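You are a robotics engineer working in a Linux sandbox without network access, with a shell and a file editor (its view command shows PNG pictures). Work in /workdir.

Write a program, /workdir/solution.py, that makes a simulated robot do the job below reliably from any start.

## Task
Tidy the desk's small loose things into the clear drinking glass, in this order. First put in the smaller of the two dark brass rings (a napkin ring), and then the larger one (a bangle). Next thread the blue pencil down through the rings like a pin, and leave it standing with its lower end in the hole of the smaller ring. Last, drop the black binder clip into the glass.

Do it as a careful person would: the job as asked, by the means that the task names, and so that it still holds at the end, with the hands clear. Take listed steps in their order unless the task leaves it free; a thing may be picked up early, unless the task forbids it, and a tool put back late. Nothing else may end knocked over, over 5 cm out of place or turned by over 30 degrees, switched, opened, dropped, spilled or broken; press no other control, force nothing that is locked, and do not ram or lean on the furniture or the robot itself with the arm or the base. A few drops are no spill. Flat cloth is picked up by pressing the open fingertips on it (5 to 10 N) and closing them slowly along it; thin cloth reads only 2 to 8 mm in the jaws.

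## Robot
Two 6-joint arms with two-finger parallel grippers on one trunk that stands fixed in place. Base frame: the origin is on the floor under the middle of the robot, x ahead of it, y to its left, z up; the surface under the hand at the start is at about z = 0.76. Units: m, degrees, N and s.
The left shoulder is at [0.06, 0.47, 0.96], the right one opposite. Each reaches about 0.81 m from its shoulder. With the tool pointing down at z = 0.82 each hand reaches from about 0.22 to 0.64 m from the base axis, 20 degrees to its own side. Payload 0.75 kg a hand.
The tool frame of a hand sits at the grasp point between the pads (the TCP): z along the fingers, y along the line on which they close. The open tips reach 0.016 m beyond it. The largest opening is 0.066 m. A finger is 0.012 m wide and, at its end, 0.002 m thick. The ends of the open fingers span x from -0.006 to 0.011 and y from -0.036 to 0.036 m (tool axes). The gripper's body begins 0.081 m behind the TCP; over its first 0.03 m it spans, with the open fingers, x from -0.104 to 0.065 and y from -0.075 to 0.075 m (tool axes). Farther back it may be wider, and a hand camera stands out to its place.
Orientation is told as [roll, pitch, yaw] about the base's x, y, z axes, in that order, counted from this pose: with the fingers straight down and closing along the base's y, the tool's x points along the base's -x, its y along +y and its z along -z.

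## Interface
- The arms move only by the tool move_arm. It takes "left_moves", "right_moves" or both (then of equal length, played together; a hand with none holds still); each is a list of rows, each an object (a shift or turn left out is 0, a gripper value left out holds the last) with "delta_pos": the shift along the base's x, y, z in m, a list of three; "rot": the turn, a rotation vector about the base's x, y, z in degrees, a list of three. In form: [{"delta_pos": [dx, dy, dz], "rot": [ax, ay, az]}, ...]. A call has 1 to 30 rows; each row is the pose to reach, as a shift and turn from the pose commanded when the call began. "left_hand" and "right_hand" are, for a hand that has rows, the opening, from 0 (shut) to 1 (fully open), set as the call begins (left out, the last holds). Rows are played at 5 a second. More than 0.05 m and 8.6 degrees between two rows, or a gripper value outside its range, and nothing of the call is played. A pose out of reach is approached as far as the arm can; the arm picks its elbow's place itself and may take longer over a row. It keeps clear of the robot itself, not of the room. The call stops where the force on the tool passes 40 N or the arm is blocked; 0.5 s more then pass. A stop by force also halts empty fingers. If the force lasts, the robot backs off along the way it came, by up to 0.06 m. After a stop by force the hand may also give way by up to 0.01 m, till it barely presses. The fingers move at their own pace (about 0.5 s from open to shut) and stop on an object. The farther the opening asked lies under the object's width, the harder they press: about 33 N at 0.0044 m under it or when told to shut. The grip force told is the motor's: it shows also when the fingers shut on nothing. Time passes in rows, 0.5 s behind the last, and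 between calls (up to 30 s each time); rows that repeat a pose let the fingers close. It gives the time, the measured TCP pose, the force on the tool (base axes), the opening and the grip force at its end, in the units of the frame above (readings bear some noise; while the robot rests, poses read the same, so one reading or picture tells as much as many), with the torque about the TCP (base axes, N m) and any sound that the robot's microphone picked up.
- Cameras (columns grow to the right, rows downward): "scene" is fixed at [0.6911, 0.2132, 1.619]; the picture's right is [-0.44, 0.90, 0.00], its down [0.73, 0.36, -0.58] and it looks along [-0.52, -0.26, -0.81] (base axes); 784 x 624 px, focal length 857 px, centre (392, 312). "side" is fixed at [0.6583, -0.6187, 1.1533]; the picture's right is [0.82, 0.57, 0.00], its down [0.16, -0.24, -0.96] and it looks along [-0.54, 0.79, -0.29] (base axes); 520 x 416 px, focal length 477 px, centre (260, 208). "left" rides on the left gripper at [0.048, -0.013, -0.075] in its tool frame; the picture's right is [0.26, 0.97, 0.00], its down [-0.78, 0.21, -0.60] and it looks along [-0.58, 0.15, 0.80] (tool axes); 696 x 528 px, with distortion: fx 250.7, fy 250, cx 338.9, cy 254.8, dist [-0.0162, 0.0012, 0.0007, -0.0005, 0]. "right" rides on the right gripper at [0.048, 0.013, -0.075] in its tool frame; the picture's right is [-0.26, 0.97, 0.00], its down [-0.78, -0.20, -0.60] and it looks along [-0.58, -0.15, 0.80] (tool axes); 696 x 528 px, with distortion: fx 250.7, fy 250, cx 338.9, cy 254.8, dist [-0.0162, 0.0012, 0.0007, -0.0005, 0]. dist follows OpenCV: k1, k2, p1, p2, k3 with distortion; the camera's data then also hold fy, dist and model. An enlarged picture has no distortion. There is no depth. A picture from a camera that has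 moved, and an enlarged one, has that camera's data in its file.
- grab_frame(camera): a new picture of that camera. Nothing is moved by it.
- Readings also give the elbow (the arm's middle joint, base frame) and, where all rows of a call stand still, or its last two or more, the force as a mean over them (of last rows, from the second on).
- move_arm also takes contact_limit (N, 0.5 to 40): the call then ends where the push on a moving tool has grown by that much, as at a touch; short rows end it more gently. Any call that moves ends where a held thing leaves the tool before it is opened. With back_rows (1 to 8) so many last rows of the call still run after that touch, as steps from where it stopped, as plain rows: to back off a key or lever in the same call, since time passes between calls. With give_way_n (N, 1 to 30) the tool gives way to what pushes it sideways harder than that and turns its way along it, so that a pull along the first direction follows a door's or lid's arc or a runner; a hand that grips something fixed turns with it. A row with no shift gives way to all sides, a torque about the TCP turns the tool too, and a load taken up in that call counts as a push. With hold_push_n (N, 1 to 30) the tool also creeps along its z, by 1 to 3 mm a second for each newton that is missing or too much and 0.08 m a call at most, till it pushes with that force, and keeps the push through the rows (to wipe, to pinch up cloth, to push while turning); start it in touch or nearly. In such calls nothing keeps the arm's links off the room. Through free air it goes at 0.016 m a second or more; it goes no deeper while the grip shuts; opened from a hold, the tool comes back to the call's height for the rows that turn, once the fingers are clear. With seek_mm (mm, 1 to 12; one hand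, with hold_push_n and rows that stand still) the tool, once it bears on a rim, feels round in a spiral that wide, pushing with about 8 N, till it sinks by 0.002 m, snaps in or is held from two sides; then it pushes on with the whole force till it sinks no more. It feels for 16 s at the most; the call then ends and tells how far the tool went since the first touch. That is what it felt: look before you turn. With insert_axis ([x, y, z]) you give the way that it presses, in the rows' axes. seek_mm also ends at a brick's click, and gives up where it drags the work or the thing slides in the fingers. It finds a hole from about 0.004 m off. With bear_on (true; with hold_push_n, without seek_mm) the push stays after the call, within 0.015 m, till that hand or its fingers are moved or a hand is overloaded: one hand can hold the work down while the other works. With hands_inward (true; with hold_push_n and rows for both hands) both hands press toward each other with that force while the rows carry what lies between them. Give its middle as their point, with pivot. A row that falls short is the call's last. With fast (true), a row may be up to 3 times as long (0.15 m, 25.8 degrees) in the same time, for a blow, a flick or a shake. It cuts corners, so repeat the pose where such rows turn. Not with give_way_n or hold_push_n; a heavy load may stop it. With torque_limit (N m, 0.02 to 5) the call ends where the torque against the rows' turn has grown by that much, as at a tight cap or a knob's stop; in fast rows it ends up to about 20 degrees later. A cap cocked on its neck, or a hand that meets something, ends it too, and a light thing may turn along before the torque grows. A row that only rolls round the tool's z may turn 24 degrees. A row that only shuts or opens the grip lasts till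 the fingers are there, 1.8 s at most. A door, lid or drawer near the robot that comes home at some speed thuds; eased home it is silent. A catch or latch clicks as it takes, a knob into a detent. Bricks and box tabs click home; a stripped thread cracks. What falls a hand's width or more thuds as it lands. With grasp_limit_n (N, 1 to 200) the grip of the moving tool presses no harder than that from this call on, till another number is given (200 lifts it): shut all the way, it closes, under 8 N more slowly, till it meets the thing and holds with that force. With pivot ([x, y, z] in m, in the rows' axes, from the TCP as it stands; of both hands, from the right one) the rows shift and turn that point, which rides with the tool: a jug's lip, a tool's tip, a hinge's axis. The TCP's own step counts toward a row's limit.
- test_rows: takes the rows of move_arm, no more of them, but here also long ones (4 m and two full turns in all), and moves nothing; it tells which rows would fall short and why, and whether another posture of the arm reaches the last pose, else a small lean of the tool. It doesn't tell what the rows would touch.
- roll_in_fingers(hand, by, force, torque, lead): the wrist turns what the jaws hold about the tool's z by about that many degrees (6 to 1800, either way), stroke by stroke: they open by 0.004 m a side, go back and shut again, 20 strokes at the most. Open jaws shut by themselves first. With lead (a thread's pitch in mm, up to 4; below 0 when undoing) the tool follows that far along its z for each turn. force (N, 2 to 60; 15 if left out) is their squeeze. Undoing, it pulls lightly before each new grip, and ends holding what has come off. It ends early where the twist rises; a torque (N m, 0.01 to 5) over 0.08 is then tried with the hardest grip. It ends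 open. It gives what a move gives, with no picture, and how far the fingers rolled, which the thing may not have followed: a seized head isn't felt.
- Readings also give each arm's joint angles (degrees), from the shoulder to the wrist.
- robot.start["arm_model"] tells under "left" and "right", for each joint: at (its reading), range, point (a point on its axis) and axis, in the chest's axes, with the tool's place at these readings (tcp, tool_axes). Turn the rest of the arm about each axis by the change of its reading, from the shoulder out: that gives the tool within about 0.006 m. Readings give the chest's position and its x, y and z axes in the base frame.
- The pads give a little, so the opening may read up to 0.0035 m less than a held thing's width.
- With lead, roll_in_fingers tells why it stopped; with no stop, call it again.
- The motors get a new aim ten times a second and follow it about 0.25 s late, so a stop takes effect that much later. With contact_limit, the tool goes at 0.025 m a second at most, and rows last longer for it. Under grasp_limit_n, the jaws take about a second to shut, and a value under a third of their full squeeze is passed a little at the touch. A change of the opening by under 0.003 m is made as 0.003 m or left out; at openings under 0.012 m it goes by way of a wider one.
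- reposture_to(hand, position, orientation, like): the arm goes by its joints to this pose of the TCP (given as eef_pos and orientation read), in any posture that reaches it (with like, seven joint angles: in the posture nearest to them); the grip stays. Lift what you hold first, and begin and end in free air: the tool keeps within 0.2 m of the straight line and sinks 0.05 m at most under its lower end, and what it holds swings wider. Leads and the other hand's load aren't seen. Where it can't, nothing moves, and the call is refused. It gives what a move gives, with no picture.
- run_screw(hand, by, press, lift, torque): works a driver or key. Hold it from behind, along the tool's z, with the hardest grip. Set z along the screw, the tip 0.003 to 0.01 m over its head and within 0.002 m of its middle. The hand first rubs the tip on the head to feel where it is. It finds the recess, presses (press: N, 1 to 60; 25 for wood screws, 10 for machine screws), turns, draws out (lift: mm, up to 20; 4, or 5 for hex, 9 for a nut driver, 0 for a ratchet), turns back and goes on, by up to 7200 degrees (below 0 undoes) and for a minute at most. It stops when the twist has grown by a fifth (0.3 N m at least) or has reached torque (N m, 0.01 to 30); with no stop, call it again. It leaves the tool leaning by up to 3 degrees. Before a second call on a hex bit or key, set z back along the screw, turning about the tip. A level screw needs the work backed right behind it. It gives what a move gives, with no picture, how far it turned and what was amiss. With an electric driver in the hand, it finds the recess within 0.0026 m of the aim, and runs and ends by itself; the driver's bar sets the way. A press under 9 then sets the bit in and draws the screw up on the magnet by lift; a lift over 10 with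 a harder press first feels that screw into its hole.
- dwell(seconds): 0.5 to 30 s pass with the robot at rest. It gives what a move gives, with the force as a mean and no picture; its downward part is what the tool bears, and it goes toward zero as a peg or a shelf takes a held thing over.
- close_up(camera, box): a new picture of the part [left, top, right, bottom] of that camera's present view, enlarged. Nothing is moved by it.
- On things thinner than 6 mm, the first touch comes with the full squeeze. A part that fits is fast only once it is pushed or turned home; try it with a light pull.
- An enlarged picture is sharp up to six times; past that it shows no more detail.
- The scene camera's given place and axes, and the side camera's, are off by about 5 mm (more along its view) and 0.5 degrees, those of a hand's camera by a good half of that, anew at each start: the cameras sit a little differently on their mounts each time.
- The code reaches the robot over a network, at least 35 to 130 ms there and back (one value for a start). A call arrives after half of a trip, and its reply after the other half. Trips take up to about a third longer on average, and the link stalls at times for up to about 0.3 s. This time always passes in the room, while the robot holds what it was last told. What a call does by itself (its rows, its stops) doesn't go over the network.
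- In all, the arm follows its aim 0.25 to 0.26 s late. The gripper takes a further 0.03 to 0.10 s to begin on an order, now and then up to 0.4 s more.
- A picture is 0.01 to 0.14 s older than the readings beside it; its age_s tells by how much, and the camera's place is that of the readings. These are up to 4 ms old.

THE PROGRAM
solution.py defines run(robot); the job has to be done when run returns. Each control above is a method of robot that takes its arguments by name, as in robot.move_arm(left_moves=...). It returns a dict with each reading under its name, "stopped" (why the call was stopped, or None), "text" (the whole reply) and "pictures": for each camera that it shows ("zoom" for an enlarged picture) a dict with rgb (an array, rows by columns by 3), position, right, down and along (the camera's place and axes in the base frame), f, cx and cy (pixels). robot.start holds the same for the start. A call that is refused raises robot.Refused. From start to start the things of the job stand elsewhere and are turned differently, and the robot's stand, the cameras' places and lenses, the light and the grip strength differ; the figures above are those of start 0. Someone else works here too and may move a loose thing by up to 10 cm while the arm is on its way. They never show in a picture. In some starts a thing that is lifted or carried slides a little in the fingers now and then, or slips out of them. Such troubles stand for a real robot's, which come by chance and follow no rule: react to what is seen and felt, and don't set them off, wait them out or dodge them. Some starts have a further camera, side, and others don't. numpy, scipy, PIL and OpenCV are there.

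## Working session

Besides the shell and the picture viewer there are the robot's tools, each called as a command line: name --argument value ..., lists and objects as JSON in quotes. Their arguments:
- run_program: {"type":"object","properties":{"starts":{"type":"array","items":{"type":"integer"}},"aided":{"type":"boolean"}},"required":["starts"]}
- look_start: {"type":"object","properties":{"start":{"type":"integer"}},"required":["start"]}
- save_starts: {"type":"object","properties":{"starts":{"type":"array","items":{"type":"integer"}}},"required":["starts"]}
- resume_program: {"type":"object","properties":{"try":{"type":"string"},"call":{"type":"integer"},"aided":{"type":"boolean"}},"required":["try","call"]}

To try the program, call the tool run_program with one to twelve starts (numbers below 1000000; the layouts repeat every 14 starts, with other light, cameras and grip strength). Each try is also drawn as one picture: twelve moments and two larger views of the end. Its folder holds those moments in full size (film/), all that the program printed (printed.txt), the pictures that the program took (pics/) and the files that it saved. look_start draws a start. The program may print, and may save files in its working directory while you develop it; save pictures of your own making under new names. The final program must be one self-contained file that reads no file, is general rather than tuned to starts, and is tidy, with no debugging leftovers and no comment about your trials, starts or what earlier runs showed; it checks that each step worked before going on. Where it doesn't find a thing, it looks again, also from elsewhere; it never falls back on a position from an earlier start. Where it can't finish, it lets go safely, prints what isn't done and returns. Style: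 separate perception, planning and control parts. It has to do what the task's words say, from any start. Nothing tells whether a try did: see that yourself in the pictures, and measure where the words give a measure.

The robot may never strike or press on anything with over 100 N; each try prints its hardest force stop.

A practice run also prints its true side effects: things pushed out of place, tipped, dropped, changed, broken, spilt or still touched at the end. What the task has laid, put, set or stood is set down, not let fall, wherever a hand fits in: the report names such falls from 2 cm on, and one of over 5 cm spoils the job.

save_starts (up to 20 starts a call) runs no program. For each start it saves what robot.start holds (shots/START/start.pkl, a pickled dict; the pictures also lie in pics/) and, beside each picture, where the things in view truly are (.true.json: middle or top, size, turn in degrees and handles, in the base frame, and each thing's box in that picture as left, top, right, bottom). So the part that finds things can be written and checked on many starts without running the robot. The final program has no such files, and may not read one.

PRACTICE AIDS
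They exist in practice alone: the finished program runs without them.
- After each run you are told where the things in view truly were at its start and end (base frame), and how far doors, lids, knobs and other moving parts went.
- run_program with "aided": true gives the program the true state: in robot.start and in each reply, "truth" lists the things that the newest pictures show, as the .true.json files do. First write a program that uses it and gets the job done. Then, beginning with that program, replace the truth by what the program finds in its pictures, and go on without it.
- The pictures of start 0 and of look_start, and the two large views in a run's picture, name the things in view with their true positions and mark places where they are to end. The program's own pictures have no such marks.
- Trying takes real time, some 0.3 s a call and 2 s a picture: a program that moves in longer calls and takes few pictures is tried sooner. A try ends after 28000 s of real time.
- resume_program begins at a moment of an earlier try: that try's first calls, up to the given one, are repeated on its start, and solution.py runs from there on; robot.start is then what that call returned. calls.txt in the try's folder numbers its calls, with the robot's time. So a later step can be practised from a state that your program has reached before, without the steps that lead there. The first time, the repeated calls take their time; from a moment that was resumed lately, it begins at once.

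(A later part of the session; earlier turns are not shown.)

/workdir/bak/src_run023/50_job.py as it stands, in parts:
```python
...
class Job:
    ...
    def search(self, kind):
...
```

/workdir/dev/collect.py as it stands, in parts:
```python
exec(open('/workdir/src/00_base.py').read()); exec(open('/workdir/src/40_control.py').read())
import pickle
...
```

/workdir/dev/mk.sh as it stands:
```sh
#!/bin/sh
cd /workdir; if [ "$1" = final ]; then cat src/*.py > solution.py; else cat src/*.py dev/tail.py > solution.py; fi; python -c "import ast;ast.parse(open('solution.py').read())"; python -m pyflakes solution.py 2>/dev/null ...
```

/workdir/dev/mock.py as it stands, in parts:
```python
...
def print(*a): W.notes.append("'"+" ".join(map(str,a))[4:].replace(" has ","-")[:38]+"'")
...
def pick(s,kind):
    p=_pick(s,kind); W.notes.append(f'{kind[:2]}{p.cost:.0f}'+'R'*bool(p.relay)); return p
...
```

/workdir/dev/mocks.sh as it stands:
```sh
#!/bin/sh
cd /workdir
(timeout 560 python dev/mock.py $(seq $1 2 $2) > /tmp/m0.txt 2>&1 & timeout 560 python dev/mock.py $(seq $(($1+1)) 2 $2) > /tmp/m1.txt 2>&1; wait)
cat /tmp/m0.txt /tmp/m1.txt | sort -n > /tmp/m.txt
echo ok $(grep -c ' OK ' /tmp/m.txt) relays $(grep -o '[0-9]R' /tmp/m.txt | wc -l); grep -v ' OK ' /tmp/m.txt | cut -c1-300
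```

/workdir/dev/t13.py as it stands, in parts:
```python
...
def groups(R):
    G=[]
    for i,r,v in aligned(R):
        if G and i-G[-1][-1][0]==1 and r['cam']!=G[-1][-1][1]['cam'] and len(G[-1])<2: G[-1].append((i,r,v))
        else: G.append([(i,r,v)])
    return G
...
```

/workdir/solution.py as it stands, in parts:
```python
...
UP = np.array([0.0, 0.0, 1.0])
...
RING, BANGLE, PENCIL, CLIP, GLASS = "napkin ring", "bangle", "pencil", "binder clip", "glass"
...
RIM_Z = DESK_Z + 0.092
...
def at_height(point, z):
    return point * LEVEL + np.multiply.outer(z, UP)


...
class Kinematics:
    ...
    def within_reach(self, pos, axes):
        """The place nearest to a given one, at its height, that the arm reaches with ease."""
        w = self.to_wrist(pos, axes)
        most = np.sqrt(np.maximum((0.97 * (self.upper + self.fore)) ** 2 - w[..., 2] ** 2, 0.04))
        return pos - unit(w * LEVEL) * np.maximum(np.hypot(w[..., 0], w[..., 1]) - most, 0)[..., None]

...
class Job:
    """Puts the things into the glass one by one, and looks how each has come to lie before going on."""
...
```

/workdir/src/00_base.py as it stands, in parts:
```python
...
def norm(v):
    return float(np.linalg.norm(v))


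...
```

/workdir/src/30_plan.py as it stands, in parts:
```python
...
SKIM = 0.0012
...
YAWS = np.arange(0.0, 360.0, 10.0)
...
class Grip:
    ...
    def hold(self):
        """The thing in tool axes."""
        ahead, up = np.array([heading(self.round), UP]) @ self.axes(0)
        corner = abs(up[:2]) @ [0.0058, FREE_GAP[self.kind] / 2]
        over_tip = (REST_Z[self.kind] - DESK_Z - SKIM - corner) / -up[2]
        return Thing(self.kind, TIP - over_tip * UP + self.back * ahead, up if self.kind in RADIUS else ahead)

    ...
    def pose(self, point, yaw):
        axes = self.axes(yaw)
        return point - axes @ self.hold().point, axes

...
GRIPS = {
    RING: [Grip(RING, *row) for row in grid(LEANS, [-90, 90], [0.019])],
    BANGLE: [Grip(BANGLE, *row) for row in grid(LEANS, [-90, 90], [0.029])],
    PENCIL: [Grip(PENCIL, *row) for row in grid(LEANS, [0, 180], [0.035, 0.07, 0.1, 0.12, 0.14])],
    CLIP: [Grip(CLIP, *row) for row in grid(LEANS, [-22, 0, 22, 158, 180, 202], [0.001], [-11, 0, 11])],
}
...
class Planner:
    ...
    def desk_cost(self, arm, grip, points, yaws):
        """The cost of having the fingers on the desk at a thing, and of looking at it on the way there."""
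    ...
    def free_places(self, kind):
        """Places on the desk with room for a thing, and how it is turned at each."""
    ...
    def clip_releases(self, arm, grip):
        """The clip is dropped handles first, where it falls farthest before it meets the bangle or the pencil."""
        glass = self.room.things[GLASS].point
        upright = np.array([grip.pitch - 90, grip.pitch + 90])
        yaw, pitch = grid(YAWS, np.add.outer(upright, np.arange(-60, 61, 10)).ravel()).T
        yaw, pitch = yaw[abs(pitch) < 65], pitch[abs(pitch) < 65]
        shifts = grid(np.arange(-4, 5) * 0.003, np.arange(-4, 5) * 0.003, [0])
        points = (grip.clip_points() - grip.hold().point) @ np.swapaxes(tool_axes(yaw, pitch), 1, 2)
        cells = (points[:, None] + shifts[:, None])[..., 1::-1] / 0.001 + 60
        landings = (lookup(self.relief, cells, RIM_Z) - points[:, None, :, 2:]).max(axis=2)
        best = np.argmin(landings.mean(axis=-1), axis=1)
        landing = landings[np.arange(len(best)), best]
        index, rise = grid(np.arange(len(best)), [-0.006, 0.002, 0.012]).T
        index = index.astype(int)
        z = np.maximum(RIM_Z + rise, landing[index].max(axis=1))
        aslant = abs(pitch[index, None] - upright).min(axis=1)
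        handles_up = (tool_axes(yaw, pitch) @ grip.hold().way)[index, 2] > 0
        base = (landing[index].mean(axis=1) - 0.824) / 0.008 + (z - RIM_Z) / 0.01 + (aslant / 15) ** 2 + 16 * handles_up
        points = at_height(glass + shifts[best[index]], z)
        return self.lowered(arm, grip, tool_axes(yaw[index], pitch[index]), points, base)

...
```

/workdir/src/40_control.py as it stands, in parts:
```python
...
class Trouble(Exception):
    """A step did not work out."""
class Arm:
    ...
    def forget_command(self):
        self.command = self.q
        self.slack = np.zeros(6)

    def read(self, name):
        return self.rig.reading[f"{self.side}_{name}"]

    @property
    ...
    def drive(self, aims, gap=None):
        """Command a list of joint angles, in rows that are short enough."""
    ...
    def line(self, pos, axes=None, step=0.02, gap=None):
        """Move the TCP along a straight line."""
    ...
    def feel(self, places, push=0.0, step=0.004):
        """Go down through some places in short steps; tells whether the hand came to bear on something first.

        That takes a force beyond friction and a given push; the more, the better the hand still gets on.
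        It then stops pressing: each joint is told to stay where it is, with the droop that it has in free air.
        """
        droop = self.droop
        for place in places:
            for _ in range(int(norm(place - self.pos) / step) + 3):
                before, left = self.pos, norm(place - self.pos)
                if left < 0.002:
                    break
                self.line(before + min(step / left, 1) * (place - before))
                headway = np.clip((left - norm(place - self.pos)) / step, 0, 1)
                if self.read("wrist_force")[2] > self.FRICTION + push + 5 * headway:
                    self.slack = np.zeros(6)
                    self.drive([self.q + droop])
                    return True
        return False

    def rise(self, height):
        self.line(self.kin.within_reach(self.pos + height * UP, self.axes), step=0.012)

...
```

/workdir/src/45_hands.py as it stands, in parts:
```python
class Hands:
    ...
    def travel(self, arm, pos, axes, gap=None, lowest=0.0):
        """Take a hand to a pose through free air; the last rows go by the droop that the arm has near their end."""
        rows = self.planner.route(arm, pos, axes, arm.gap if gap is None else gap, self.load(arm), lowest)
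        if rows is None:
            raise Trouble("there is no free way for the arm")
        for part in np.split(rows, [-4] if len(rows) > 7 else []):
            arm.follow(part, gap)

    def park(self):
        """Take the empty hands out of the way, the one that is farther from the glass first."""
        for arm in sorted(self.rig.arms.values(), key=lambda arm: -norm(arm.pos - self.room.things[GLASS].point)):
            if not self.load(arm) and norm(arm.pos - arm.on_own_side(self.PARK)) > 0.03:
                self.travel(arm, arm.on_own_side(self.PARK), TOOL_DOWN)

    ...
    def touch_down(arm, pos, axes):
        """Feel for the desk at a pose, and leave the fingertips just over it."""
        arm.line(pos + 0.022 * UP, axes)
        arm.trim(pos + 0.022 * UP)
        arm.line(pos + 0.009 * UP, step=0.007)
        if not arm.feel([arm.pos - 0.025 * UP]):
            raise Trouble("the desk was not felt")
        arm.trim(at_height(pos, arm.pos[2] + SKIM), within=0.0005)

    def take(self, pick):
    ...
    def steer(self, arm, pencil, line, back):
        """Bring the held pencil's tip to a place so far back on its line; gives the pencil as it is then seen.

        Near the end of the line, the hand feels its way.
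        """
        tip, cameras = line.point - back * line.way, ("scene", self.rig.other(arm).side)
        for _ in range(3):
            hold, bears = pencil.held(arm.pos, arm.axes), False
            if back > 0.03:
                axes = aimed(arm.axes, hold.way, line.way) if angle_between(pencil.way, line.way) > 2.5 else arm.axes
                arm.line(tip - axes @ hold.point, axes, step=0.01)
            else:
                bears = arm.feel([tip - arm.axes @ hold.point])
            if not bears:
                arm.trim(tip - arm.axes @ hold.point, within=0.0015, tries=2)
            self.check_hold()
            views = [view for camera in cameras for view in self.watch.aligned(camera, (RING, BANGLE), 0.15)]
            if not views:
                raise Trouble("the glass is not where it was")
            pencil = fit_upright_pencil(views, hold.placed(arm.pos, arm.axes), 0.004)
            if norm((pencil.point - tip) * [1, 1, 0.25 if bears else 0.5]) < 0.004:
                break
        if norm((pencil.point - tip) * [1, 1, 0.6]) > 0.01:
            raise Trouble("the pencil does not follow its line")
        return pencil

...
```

```bash
cd /workdir; cat > dev/t37.py <<'E'
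import glob,re,os,numpy as np
def vec(s): return np.array(s.replace('[','').replace(']','').split(),float)
rows=[]
for d in sorted(glob.glob('/workdir/runs/0[23]*')):
    if not os.path.exists(d+'/log.txt') or os.path.basename(d)<'029': continue
    L=open(d+'/log.txt').read().split('\n'); pick=None
    for i,l in enumerate(L):
        m=re.search(r' pick \[.*Pick\((\w+) G\((\w+) p(-?\d+)',l)
        if m: pick=m.groups()
        if ' feel [' in l and 'True' in l:
            nxt=[x for x in L[i+1:i+14]]
            g=next((k for k,x in enumerate(nxt) if ' grip [' in x),None)
            t=next((k for k,x in enumerate(nxt) if ' trim [' in x),None)
            if g is None or t is None or t>g: continue
            pos=lambda x: vec(re.search(r'\| (\[.*?\])',x)[1])
            lows=[vec(re.search(r'low (\[.*?\])',x)[1]) for x in L[i-8:i] if ' low ' in x]
            f,tr,gr=pos(l),pos(nxt[t]),pos(nxt[g]); gap=float(re.search(r'gap ([\d.]+)',nxt[g])[1])
            zmin=min(p[2] for p in lows)
            n=sum(' low ' in x for x in nxt[:t])
            sh=np.array([0.06,0.47 if pick[0]=='left' else -0.47])
            rows.append((os.path.basename(d)[:3]+'_'+d[-2:],pick,np.linalg.norm(f[:2]-sh),1000*(f[2]-zmin),1000*(tr[2]-zmin),1000*(gr[2]-zmin),n,gap,'grip [0.0000' in nxt[g]))
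R=[r for r in rows if r[8]]
print(len(R))
a=np.array([r[2:8] for r in R])
for lo,hi in((0,.35),(.35,.45),(.45,.55),(.55,.6),(.6,.8)):
    s=a[(a[:,0]>=lo)&(a[:,0]<hi)]
    print(lo,hi,len(s),'feel',np.percentile(s[:,1],[10,50,90]).round(1),'trim',np.percentile(s[:,2],[10,50,90]).round(1),'grip',np.percentile(s[:,3],[10,50,90]).round(1))
for r in sorted(R,key=lambda r:-r[5])[:22]: print(r[0],*r[1],'reach %.2f feel %.1f trim %.1f grip %.1f n %d gap %.4f'%r[2:8])
E
python dev/t37.py
```

```text
104
0 0.35 5 feel [0.  0.  0.1] trim [1.  1.5 2.2] grip [1.3 1.8 2.4]
0.35 0.45 21 feel [0.  0.  0.2] trim [1.2 1.7 2.1] grip [1.3 1.9 2.3]
0.45 0.55 40 feel [0.  0.  0.4] trim [0.7 1.6 2.9] grip [1.  2.  3.3]
0.55 0.6 20 feel [0.  0.1 1. ] trim [0.5 1.7 3.6] grip [1.1 2.4 3.7]
0.6 0.8 18 feel [0.  0.1 0.5] trim [0.1 1.5 3.4] grip [0.1 2.4 6. ]
037_65 right napkin 0 reach 0.55 feel 3.8 trim 6.5 grip 12.8 n 3 gap 0.0000
037_67 right pencil -30 reach 0.63 feel 0.4 trim 4.6 grip 8.1 n 3 gap 0.0000
037_67 right pencil 30 reach 0.63 feel 0.0 trim 5.1 grip 8.1 n 3 gap 0.0000
029_45 left napkin 20 reach 0.64 feel 0.1 trim 2.5 grip 5.1 n 3 gap 0.0123
029_45 left binder -20 reach 0.57 feel 0.0 trim 3.7 grip 4.4 n 3 gap 0.0311
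029_45 right bangle 10 reach 0.53 feel 1.5 trim 3.9 grip 4.2 n 3 gap 0.0123
029_50 left napkin 0 reach 0.58 feel 3.6 trim 4.1 grip 4.1 n 3 gap 0.0122
035_61 right binder 0 reach 0.62 feel 0.1 trim 0.7 grip 4.0 n 3 gap 0.0324
035_67 right pencil -30 reach 0.63 feel 0.6 trim 1.5 grip 3.9 n 3 gap 0.0059
037_46 right bangle 10 reach 0.53 feel 0.1 trim 3.7 grip 3.9 n 3 gap 0.0113
037_67 right pencil -30 reach 0.63 feel 0.0 trim 1.3 grip 3.9 n 3 gap 0.0059
035_65 right binder -20 reach 0.54 feel 0.0 trim 3.6 grip 3.9 n 3 gap 0.0312
037_42 right binder -20 reach 0.58 feel 2.4 trim 3.6 grip 3.7 n 3 gap 0.0309
037_53 right binder 20 reach 0.58 feel 0.1 trim 1.0 grip 3.7 n 2 gap 0.0311
037_39 right binder 30 reach 0.58 feel 0.5 trim 1.5 grip 3.5 n 3 gap 0.0312
029_49 right pencil -30 reach 0.59 feel 0.1 trim 2.0 grip 3.4 n 3 gap 0.0059
029_50 left pencil 0 reach 0.45 feel 0.1 trim 2.4 grip 3.3 n 3 gap 0.0057
037_65 left pencil 0 reach 0.47 feel 0.1 trim 2.8 grip 3.2 n 3 gap 0.0062
029_50 left bangle -30 reach 0.65 feel 0.5 trim 2.9 grip 3.1 n 3 gap 0.0112
030_52 right bangle -20 reach 0.48 feel 0.0 trim 2.3 grip 3.1 n 3 gap 0.0122
035_67 right binder 0 reach 0.55 feel 0.0 trim 2.8 grip 3.1 n 3 gap 0.0311
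035_61 left pencil 10 reach 0.46 feel 0.1 trim 1.6 grip 3.0 n 3 gap 0.0056
```

```bash
cd /workdir; python - <<'E'
def sub(f,a,b):
    s=open(f).read(); assert s.count(a)==1,(f,a,s.count(a)); open(f,'w').write(s.replace(a,b))
sub('src/30_plan.py','''        base = (landing[index].mean(axis=1) - 0.824) / 0.008 + (z - RIM_Z) / 0.01 + (aslant / 15) ** 2 + 16 * handles_up
''','''        awkward = (aslant / 15) ** 2 + 16 * handles_up + 4 * (pitch[index] < 0)
        base = (landing[index].mean(axis=1) - 0.824) / 0.008 + (z - RIM_Z) / 0.01 + awkward
''')
sub('src/40_control.py','''tells whether the hand came to bear on something first.
''','''gives where the hand came to bear on something, or None.
''')
sub('src/40_control.py','''                    self.slack = np.zeros(6)
                    self.drive([self.q + droop])
                    return True
        return False
''','''                    touch, self.slack = self.pos, np.zeros(6)
                    self.drive([self.q + droop])
                    return touch
        return None

    def settle(self):
        self.drive([self.command])
''')
sub('src/45_hands.py','''        """Feel for the desk at a pose, and leave the fingertips just over it."""
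''','''        """Feel for the desk at a pose, and bring the fingertips to rest just over it."""
''')
sub('src/45_hands.py','''        if not arm.feel([arm.pos - 0.025 * UP]):
            raise Trouble("the desk was not felt")
        arm.trim(at_height(pos, arm.pos[2] + SKIM), within=0.0005)
''','''        touch = arm.feel([arm.pos - 0.025 * UP])
        if touch is None:
            raise Trouble("the desk was not felt")
        for _ in range(3):
            arm.trim(at_height(pos, touch[2] + SKIM), within=0.0005)
            arm.settle()
            if arm.pos[2] < touch[2] + SKIM + 0.0025:
                break
''')
sub('src/45_hands.py','''                bears = arm.feel([tip - arm.axes @ hold.point])
''','''                bears = arm.feel([tip - arm.axes @ hold.point]) is not None
''')
E
awk 'length>120{print FILENAME": "FNR}' src/*.py; grep -n "feel" dev/mock.py
cat src/*.py > solution.py; cat >> solution.py <<'E'


def run(robot):
    job = Job(robot)
    arm = job.rig.arms["right"]
    feel = arm.feel
    seen = []
    def spy(*a, **k):
        r = feel(*a, **k); seen.append((r, arm.pos)); return r
    arm.feel = spy
    trim = arm.trim
    zs = []
    def spy2(*a, **k):
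        trim(*a, **k); zs.append(arm.pos[2])
    arm.trim = spy2
    job.hands.park()
    P = job.planner
    pts, turns = P.free_places(RING)
    pts = np.unique(pts, axis=0)
    reach = np.linalg.norm((pts - arm.kin.shoulder)[:, :2], axis=1)
    pts = pts[(reach > 0.53) & (reach < 0.68)]
    rng = np.random.default_rng(1)
    n = 0
    for _ in range(300):
        grip = GRIPS[RING][rng.integers(len(GRIPS[RING]))]; p = pts[rng.integers(len(pts))]; yaw = np.array([rng.choice(YAWS)])
        if not P.desk_cost(arm, grip, p, yaw)[0] < 5: continue
        pos, axes = grip.pose(p, yaw[0])
        try:
            job.hands.travel(arm, arm.kin.within_reach(pos - 0.11 * axes[:, 2], axes), axes, 0.032)
            arm.line(arm.kin.within_reach(pos - 0.05 * axes[:, 2], axes), axes)
            zs.clear()
            job.hands.touch_down(arm, pos, axes)
            z0 = seen[-1][0][2]; z1 = arm.pos[2]
            arm.grip(0.0)
            print(f"reach {norm((pos - arm.kin.shoulder)[:2]):.2f} p {grip.pitch:.0f} eased {1000*(seen[-1][1][2]-z0):.1f} trims {np.round(1000*(np.array(zs[1:])-z0),1)} rest {1000*(z1-z0):.1f} grip {1000*(arm.pos[2]-z0):.1f} side {1000*norm((arm.pos-pos)[:2]):.1f} gap {arm.gap:.3f}")
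            arm.rise(0.04)
        except Trouble as t: print(t)
        n += 1
        if n == 14: break
    job.hands.park()
E
```

```text
(no output)
```

run_program --starts '[67,65]' --aided true

```text
start 67: the program ran to its end; ended at 390 s after 309 calls; force stops 0; side effects: none; picture: runs/038_start67/film.png
truly, at the start (base frame, m): napkin ring middle [0.244, -0.046, 0.766], turned 95.0 degrees; tumbler middle [0.311, 0.097, 0.806], turned 107.0 degrees; brass bangle middle [0.439, -0.131, 0.766], turned 87.0 degrees; pencil middle [0.326, 0.197, 0.764], turned 21.0 degrees; binder clip middle [0.469, -0.027, 0.768], turned -43.0 degrees; lid middle [0.575, 0.13, 0.844], turned -90.0 degrees; lid middle [0.54, 0.07, 0.799], turned -90.0 degrees; vitamin bottle middle [0.575, 0.13, 0.804], turned -90.0 degrees; balm jar middle [0.54, 0.07, 0.781], turned -90.0 degrees; lid middle [0.67, 0.19, 0.879], turned -90.0 degrees; monitor middle [0.7, -0.115, 0.975], turned -88.0 degrees; letter middle [0.41, -0.345, 0.787], its own corners [[0.273, -0.268, 0.79], [0.301, -0.455, 0.77], [0.547, -0.422, 0.789], [0.518, -0.235, 0.766]], 100% lying open; stapled manual middle [0.425, -0.31, 0.763], turned -82.0 degrees; usb stick middle [0.54, -0.1, 0.764], turned -20.0 degrees; file folder middle [0.55, 0.402, 0.798], turned 58.0 degrees
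truly, at the end (base frame, m): napkin ring middle [0.244, -0.046, 0.766], turned 95.0 degrees; tumbler middle [0.311, 0.097, 0.806], turned 107.0 degrees; brass bangle middle [0.439, -0.131, 0.766], turned 87.0 degrees; pencil middle [0.326, 0.197, 0.764], turned 21.0 degrees; binder clip middle [0.469, -0.027, 0.768], turned -43.0 degrees; letter middle [0.41, -0.345, 0.787], its own corners [[0.273, -0.268, 0.79], [0.301, -0.455, 0.77], [0.547, -0.422, 0.789], [0.518, -0.235, 0.766]], 100% lying open; keyboard middle [0.445, -0.425, 0.778], turned -52.0 degrees; keyboard enter key middle [0.485, -0.472, 0.786], slid to -0.0 (shut 0.0, open 0.003); stapled manual middle [0.425, -0.31, 0.763], turned -82.0 degrees; file folder middle [0.47, 0.45, 0.764], turned -30.0 degrees; legal pad middle [0.37, -0.58, 0.763], turned 10.0 degrees; file folder middle [0.51, 0.426, 0.781], turned 14.0 degrees; stapled report middle [0.5, 0.42, 0.773], turned -70.0 degrees; letter middle [0.55, 0.42, 0.803], its own corners [[0.374, 0.413, 0.803], [0.513, 0.248, 0.803], [0.726, 0.427, 0.803], [0.588, 0.592, 0.803]], 100% lying open; stapled report middle [0.54, 0.42, 0.79], turned -30.0 degrees; file folder middle [0.55, 0.402, 0.798], turned 58.0 degrees
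truly, parts that move: monitor power key slides from 0 (shut) to 3 (open) mm: -0 at the start, -0 to -0 on the way, -0 at the end; keyboard enter key slides from 0 (shut) to 3 (open) mm: -0 at the start, -0 to -0 on the way, -0 at the end; keyboard print key slides from 0 (shut) to 3 (open) mm: -0 at the start, -0 to -0 on the way, -0 at the end
reach 0.53 p -38 eased 0.0 trims [1.3] rest 1.7 grip 1.9 side 0.8 gap 0.000
reach 0.52 p 30 eased 2.0 trims [0.6] rest 0.9 grip 1.0 side 0.0 gap 0.000
reach 0.53 p 30 eased 0.0 trims [2.1] rest 1.9 grip 1.9 side 1.8 gap 0.000
reach 0.55 p -20 eased 0.0 trims [0.8] rest 1.1 grip 1.7 side 0.4 gap 0.000
reach 0.55 p -30 eased -0.1 trims [1.4] rest 1.8 grip 2.2 side 0.9 gap 0.000
reach 0.55 p -20 eased -0.1 trims [1.8] rest 2.1 grip 2.8 side 0.5 gap 0.000
reach 0.52 p 10 eased 0.0 trims [1.] rest 0.8 grip 0.6 side 1.6 gap 0.000
reach 0.60 p -38 eased -0.1 trims [0.4] rest 0.5 grip 0.6 side 0.7 gap 0.000
reach 0.62 p -38 eased -0.1 trims [2.4] rest 2.7 grip 3.0 side 1.3 gap 0.000
reach 0.53 p 10 eased 2.0 trims [1.2] rest 1.1 grip 1.0 side 1.7 gap 0.000
reach 0.56 p -20 eased -0.3 trims [3.7 1.6] rest 1.4 grip 1.4 side 0.3 gap 0.000
reach 0.53 p -20 eased 0.1 trims [1.6] rest 1.9 grip 2.1 side 0.8 gap 0.000
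reach 0.61 p -30 eased -0.1 trims [1.2] rest 1.4 grip 1.7 side 0.9 gap 0.000
reach 0.52 p 10 eased -0.1 trims [1.5] rest 1.3 grip 1.3 side 0.9 gap 0.000

start 65: the program ran to its end; ended at 384 s after 286 calls; force stops 0; side effects: none; picture: runs/038_start65/film.png
truly, at the start (base frame, m): napkin ring middle [0.384, -0.01, 0.766], turned 152.0 degrees; tumbler middle [0.268, 0.086, 0.806], turned 3.0 degrees; brass bangle middle [0.329, -0.12, 0.766], turned -69.0 degrees; pencil middle [0.393, 0.192, 0.764], turned 176.0 degrees; binder clip middle [0.465, -0.085, 0.768], turned -78.0 degrees; lid middle [0.575, 0.13, 0.844], turned -90.0 degrees; lid middle [0.54, 0.07, 0.799], turned -90.0 degrees; balm jar middle [0.54, 0.07, 0.781], turned -90.0 degrees; vitamin bottle middle [0.575, 0.13, 0.804], turned -90.0 degrees; letter middle [0.41, -0.345, 0.787], its own corners [[0.273, -0.268, 0.79], [0.301, -0.455, 0.77], [0.547, -0.422, 0.789], [0.518, -0.235, 0.766]], 100% lying open; stapled manual middle [0.425, -0.31, 0.763], turned -82.0 degrees; monitor middle [0.7, -0.115, 0.975], turned -88.0 degrees; usb stick middle [0.54, -0.1, 0.764], turned -20.0 degrees; lid middle [0.67, 0.19, 0.879], turned -90.0 degrees
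truly, at the end (base frame, m): napkin ring middle [0.385, 0.0, 0.766], turned 149.0 degrees; tumbler middle [0.268, 0.086, 0.806], turned 3.0 degrees; brass bangle middle [0.329, -0.12, 0.766], turned -69.0 degrees; pencil middle [0.393, 0.192, 0.764], turned 176.0 degrees; binder clip middle [0.499, 0.002, 0.768], turned -83.0 degrees; letter middle [0.41, -0.345, 0.787], its own corners [[0.273, -0.268, 0.79], [0.301, -0.455, 0.77], [0.547, -0.422, 0.789], [0.518, -0.235, 0.766]], 100% lying open; keyboard middle [0.445, -0.425, 0.778], turned -52.0 degrees; keyboard enter key middle [0.486, -0.472, 0.786], slid to -0.0 (shut 0.0, open 0.003); stapled manual middle [0.425, -0.31, 0.763], turned -82.0 degrees; file folder middle [0.47, 0.45, 0.764], turned -30.0 degrees; legal pad middle [0.37, -0.58, 0.763], turned 10.0 degrees; file folder middle [0.51, 0.426, 0.781], turned 14.0 degrees; stapled report middle [0.5, 0.42, 0.773], turned -70.0 degrees; letter middle [0.55, 0.42, 0.803], its own corners [[0.374, 0.413, 0.803], [0.512, 0.248, 0.803], [0.726, 0.427, 0.803], [0.587, 0.592, 0.803]], 100% lying open; stapled report middle [0.54, 0.42, 0.79], turned -30.0 degrees; file folder middle [0.55, 0.402, 0.798], turned 58.0 degrees
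truly, parts that move: monitor power key slides from 0 (shut) to 3 (open) mm: -0 at the start, -0 to -0 on the way, -0 at the end; keyboard enter key slides from 0 (shut) to 3 (open) mm: -0 at the start, -0 to -0 on the way, -0 at the end; keyboard print key slides from 0 (shut) to 3 (open) mm: -0 at the start, -0 to -0 on the way, -0 at the end
reach 0.53 p -38 eased 1.4 trims [1.3] rest 0.9 grip 0.9 side 0.6 gap 0.000
reach 0.52 p 30 eased -0.2 trims [2.] rest 2.1 grip 2.4 side 1.6 gap 0.000
reach 0.55 p -20 eased 0.0 trims [2.2] rest 2.2 grip 3.6 side 1.7 gap 0.000
reach 0.55 p 0 eased 0.2 trims [1.8] rest 1.9 grip 2.7 side 1.8 gap 0.000
reach 0.60 p -30 eased -0.3 trims [2.9] rest 2.9 grip 1.2 side 3.1 gap 0.000
reach 0.52 p -38 eased -0.3 trims [1.1] rest 1.4 grip 1.6 side 1.2 gap 0.000
reach 0.60 p -30 eased -0.2 trims [1.5] rest 1.7 grip 2.0 side 0.9 gap 0.000
reach 0.55 p -38 eased -0.3 trims [1.4] rest 1.3 grip 3.1 side 2.5 gap 0.012
reach 0.63 p -38 eased -0.2 trims [0.2] rest 0.7 grip 2.3 side 0.6 gap 0.000
reach 0.52 p 10 eased -0.2 trims [2.5] rest 2.8 grip 2.6 side 2.3 gap 0.000
reach 0.60 p -38 eased -0.1 trims [0.5] rest 0.6 grip 0.5 side 1.3 gap 0.000
reach 0.52 p 10 eased -0.1 trims [0.9] rest 0.9 grip 1.0 side 1.2 gap 0.000
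reach 0.53 p -20 eased -0.2 trims [1.8] rest 2.1 grip 2.6 side 3.1 gap 0.000
reach 0.60 p -30 eased -0.3 trims [1.3] rest 1.0 grip 0.9 side 0.2 gap 0.000
```

```bash
cd /workdir; sh dev/mk.sh; sh dev/mocks.sh 0 13; sh dev/mk.sh final; md5sum solution.py; tail -20 solution.py; awk 'length>120{print FILENAME": "FNR}' solution.py; diff -r bak/src_run034 src | grep -c '^[<>]'; cp -r src bak/src_run039
```

```text
ok 14 relays 12
29d0e4cfb215323e40a111e9fbec6f68  solution.py
            except Trouble as trouble:
                print(trouble)


def run(robot):
    """Do the job, leave the hands clear, and tell what is not done."""
    try:
        job = Job(robot)
    except Exception as trouble:
        print(f"Nothing is done: {trouble}")
        return
    try:
        for kind in job.ORDER:
            job.do(kind)
    except Exception as trouble:
        print(f"Given up: {trouble}")
    finally:
        job.finish()
    for fault in filter(None, map(job.fault, job.ORDER)):
        print(f"Not done: {fault}")
96
```

```bash
cd /workdir; cat src/00_base.py | head -120; grep -n -i -E "truth|trial|start [0-9]|debug|open\(|pickle|earlier run" solution.py
```

```text
"""Put two brass rings, a pencil and a binder clip into a drinking glass.

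The parts of this file: geometry, perception, planning, control, and the job itself.
Lengths are in metres and angles in degrees, in the robot's base frame.
"""
import copy
from dataclasses import dataclass, field, replace
from functools import partial

import cv2
import numpy as np
from scipy import ndimage
from scipy.optimize import least_squares
from scipy.spatial import cKDTree
from scipy.spatial.transform import Rotation

# ======================================================================================
# Geometry
# ======================================================================================

UP = np.array([0.0, 0.0, 1.0])
LEVEL = np.array([1.0, 1.0, 0.0])
TOOL_DOWN = np.diag([-1.0, 1.0, -1.0])
DESK_Z = 0.76

FULL_GAP = 0.066
TIP = np.array([0.0025, 0.0, 0.016])

RING, BANGLE, PENCIL, CLIP, GLASS = "napkin ring", "bangle", "pencil", "binder clip", "glass"
RADIUS = {RING: 0.0196, BANGLE: 0.0294, GLASS: 0.0387}
TUBE = 0.006
RIM_Z = DESK_Z + 0.092
FLOOR_Z = DESK_Z + 0.012
PENCIL_LENGTH = 0.172
PENCIL_BLUE = (0.016, 0.150)
REST_Z = {RING: DESK_Z + TUBE, BANGLE: DESK_Z + TUBE, PENCIL: DESK_Z + 0.004, CLIP: DESK_Z + 0.006,
          GLASS: RIM_Z - 0.001}


def unit(v):
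    v = np.asarray(v, float)
    return v / np.maximum(np.linalg.norm(v, axis=-1, keepdims=True), 1e-12)


def norm(v):
    return float(np.linalg.norm(v))


def turn(rotvec):
    """The rotation matrix of a rotation vector."""
    return Rotation.from_rotvec(np.asarray(rotvec, float), degrees=True).as_matrix()


def turn_between(first, second):
    """The rotation vector that takes one orientation to another."""
    return Rotation.from_matrix(second @ first.T).as_rotvec(degrees=True)


def heading(azimuth):
    """The level unit vector of an azimuth."""
    a = np.radians(azimuth)
    return np.stack([np.cos(a), np.sin(a), np.zeros_like(a)], axis=-1)


def azimuth_of(v):
    return float(np.degrees(np.arctan2(v[1], v[0])))


def angle_between(a, b):
    return float(np.degrees(np.arccos(np.clip(unit(a) @ unit(b), -1, 1))))


def at_height(point, z):
    return point * LEVEL + np.multiply.outer(z, UP)


def aimed(axes, way, wanted):
    """Tool axes, turned as little as need be for a direction in them to lie along a direction in the room."""
    now = axes @ way
    angle = np.degrees(np.arccos(np.clip(now @ wanted, -1, 1)))
    return turn(unit(np.cross(now, wanted)) * angle[..., None]) @ axes


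def axis_turn(axis, angle):
    """Rotation matrices about a base axis (0, 1 or 2), for one angle or an array of them."""
    a = np.radians(np.asarray(angle, float))
    i, j = (axis + 1) % 3, (axis + 2) % 3
    m = np.zeros(a.shape + (3, 3))
    m[..., axis, axis] = 1
    m[..., i, i] = m[..., j, j] = np.cos(a)
    m[..., j, i] = np.sin(a)
    m[..., i, j] = -np.sin(a)
    return m


def tool_axes(yaw, pitch):
    """The tool's axes with its camera facing an azimuth, and its fingers raised that way from straight down."""
    return axis_turn(2, yaw) @ axis_turn(1, -np.asarray(pitch, float)) @ TOOL_DOWN


def finger_edge(back, gap, x_side, y_side, outer=True):
    """Points on one long edge of a finger, so far back from its tip, in tool axes."""
    wide = 0.005 + 0.26 * np.minimum(back, 0.07)
    thick = 0.0035 + (0.33 if x_side else 0.44) * np.minimum(back, 0.055) if outer else 0.06 * back
    return np.stack([TIP[0] + x_side * wide, y_side * (gap / 2 + thick), TIP[2] - back], axis=-1)


def circle(radius, count):
    return radius * heading(np.arange(count) * 360.0 / count)


def tipped(tilts):
    """The rotation matrices of level rotation vectors, which are given as rows of (x, y)."""
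    return turn(np.column_stack([tilts, np.zeros(len(tilts))]))


@dataclass
class Thing:
    """Where a thing is.

736:        trial = pencil(x)
737:        ends = trial.point - np.array([[0.03], [0.12]]) * trial.way
740:            lengthwise = np.cross(normal, unit(seen.point - view.position)) @ (trial.point - view.position)
```

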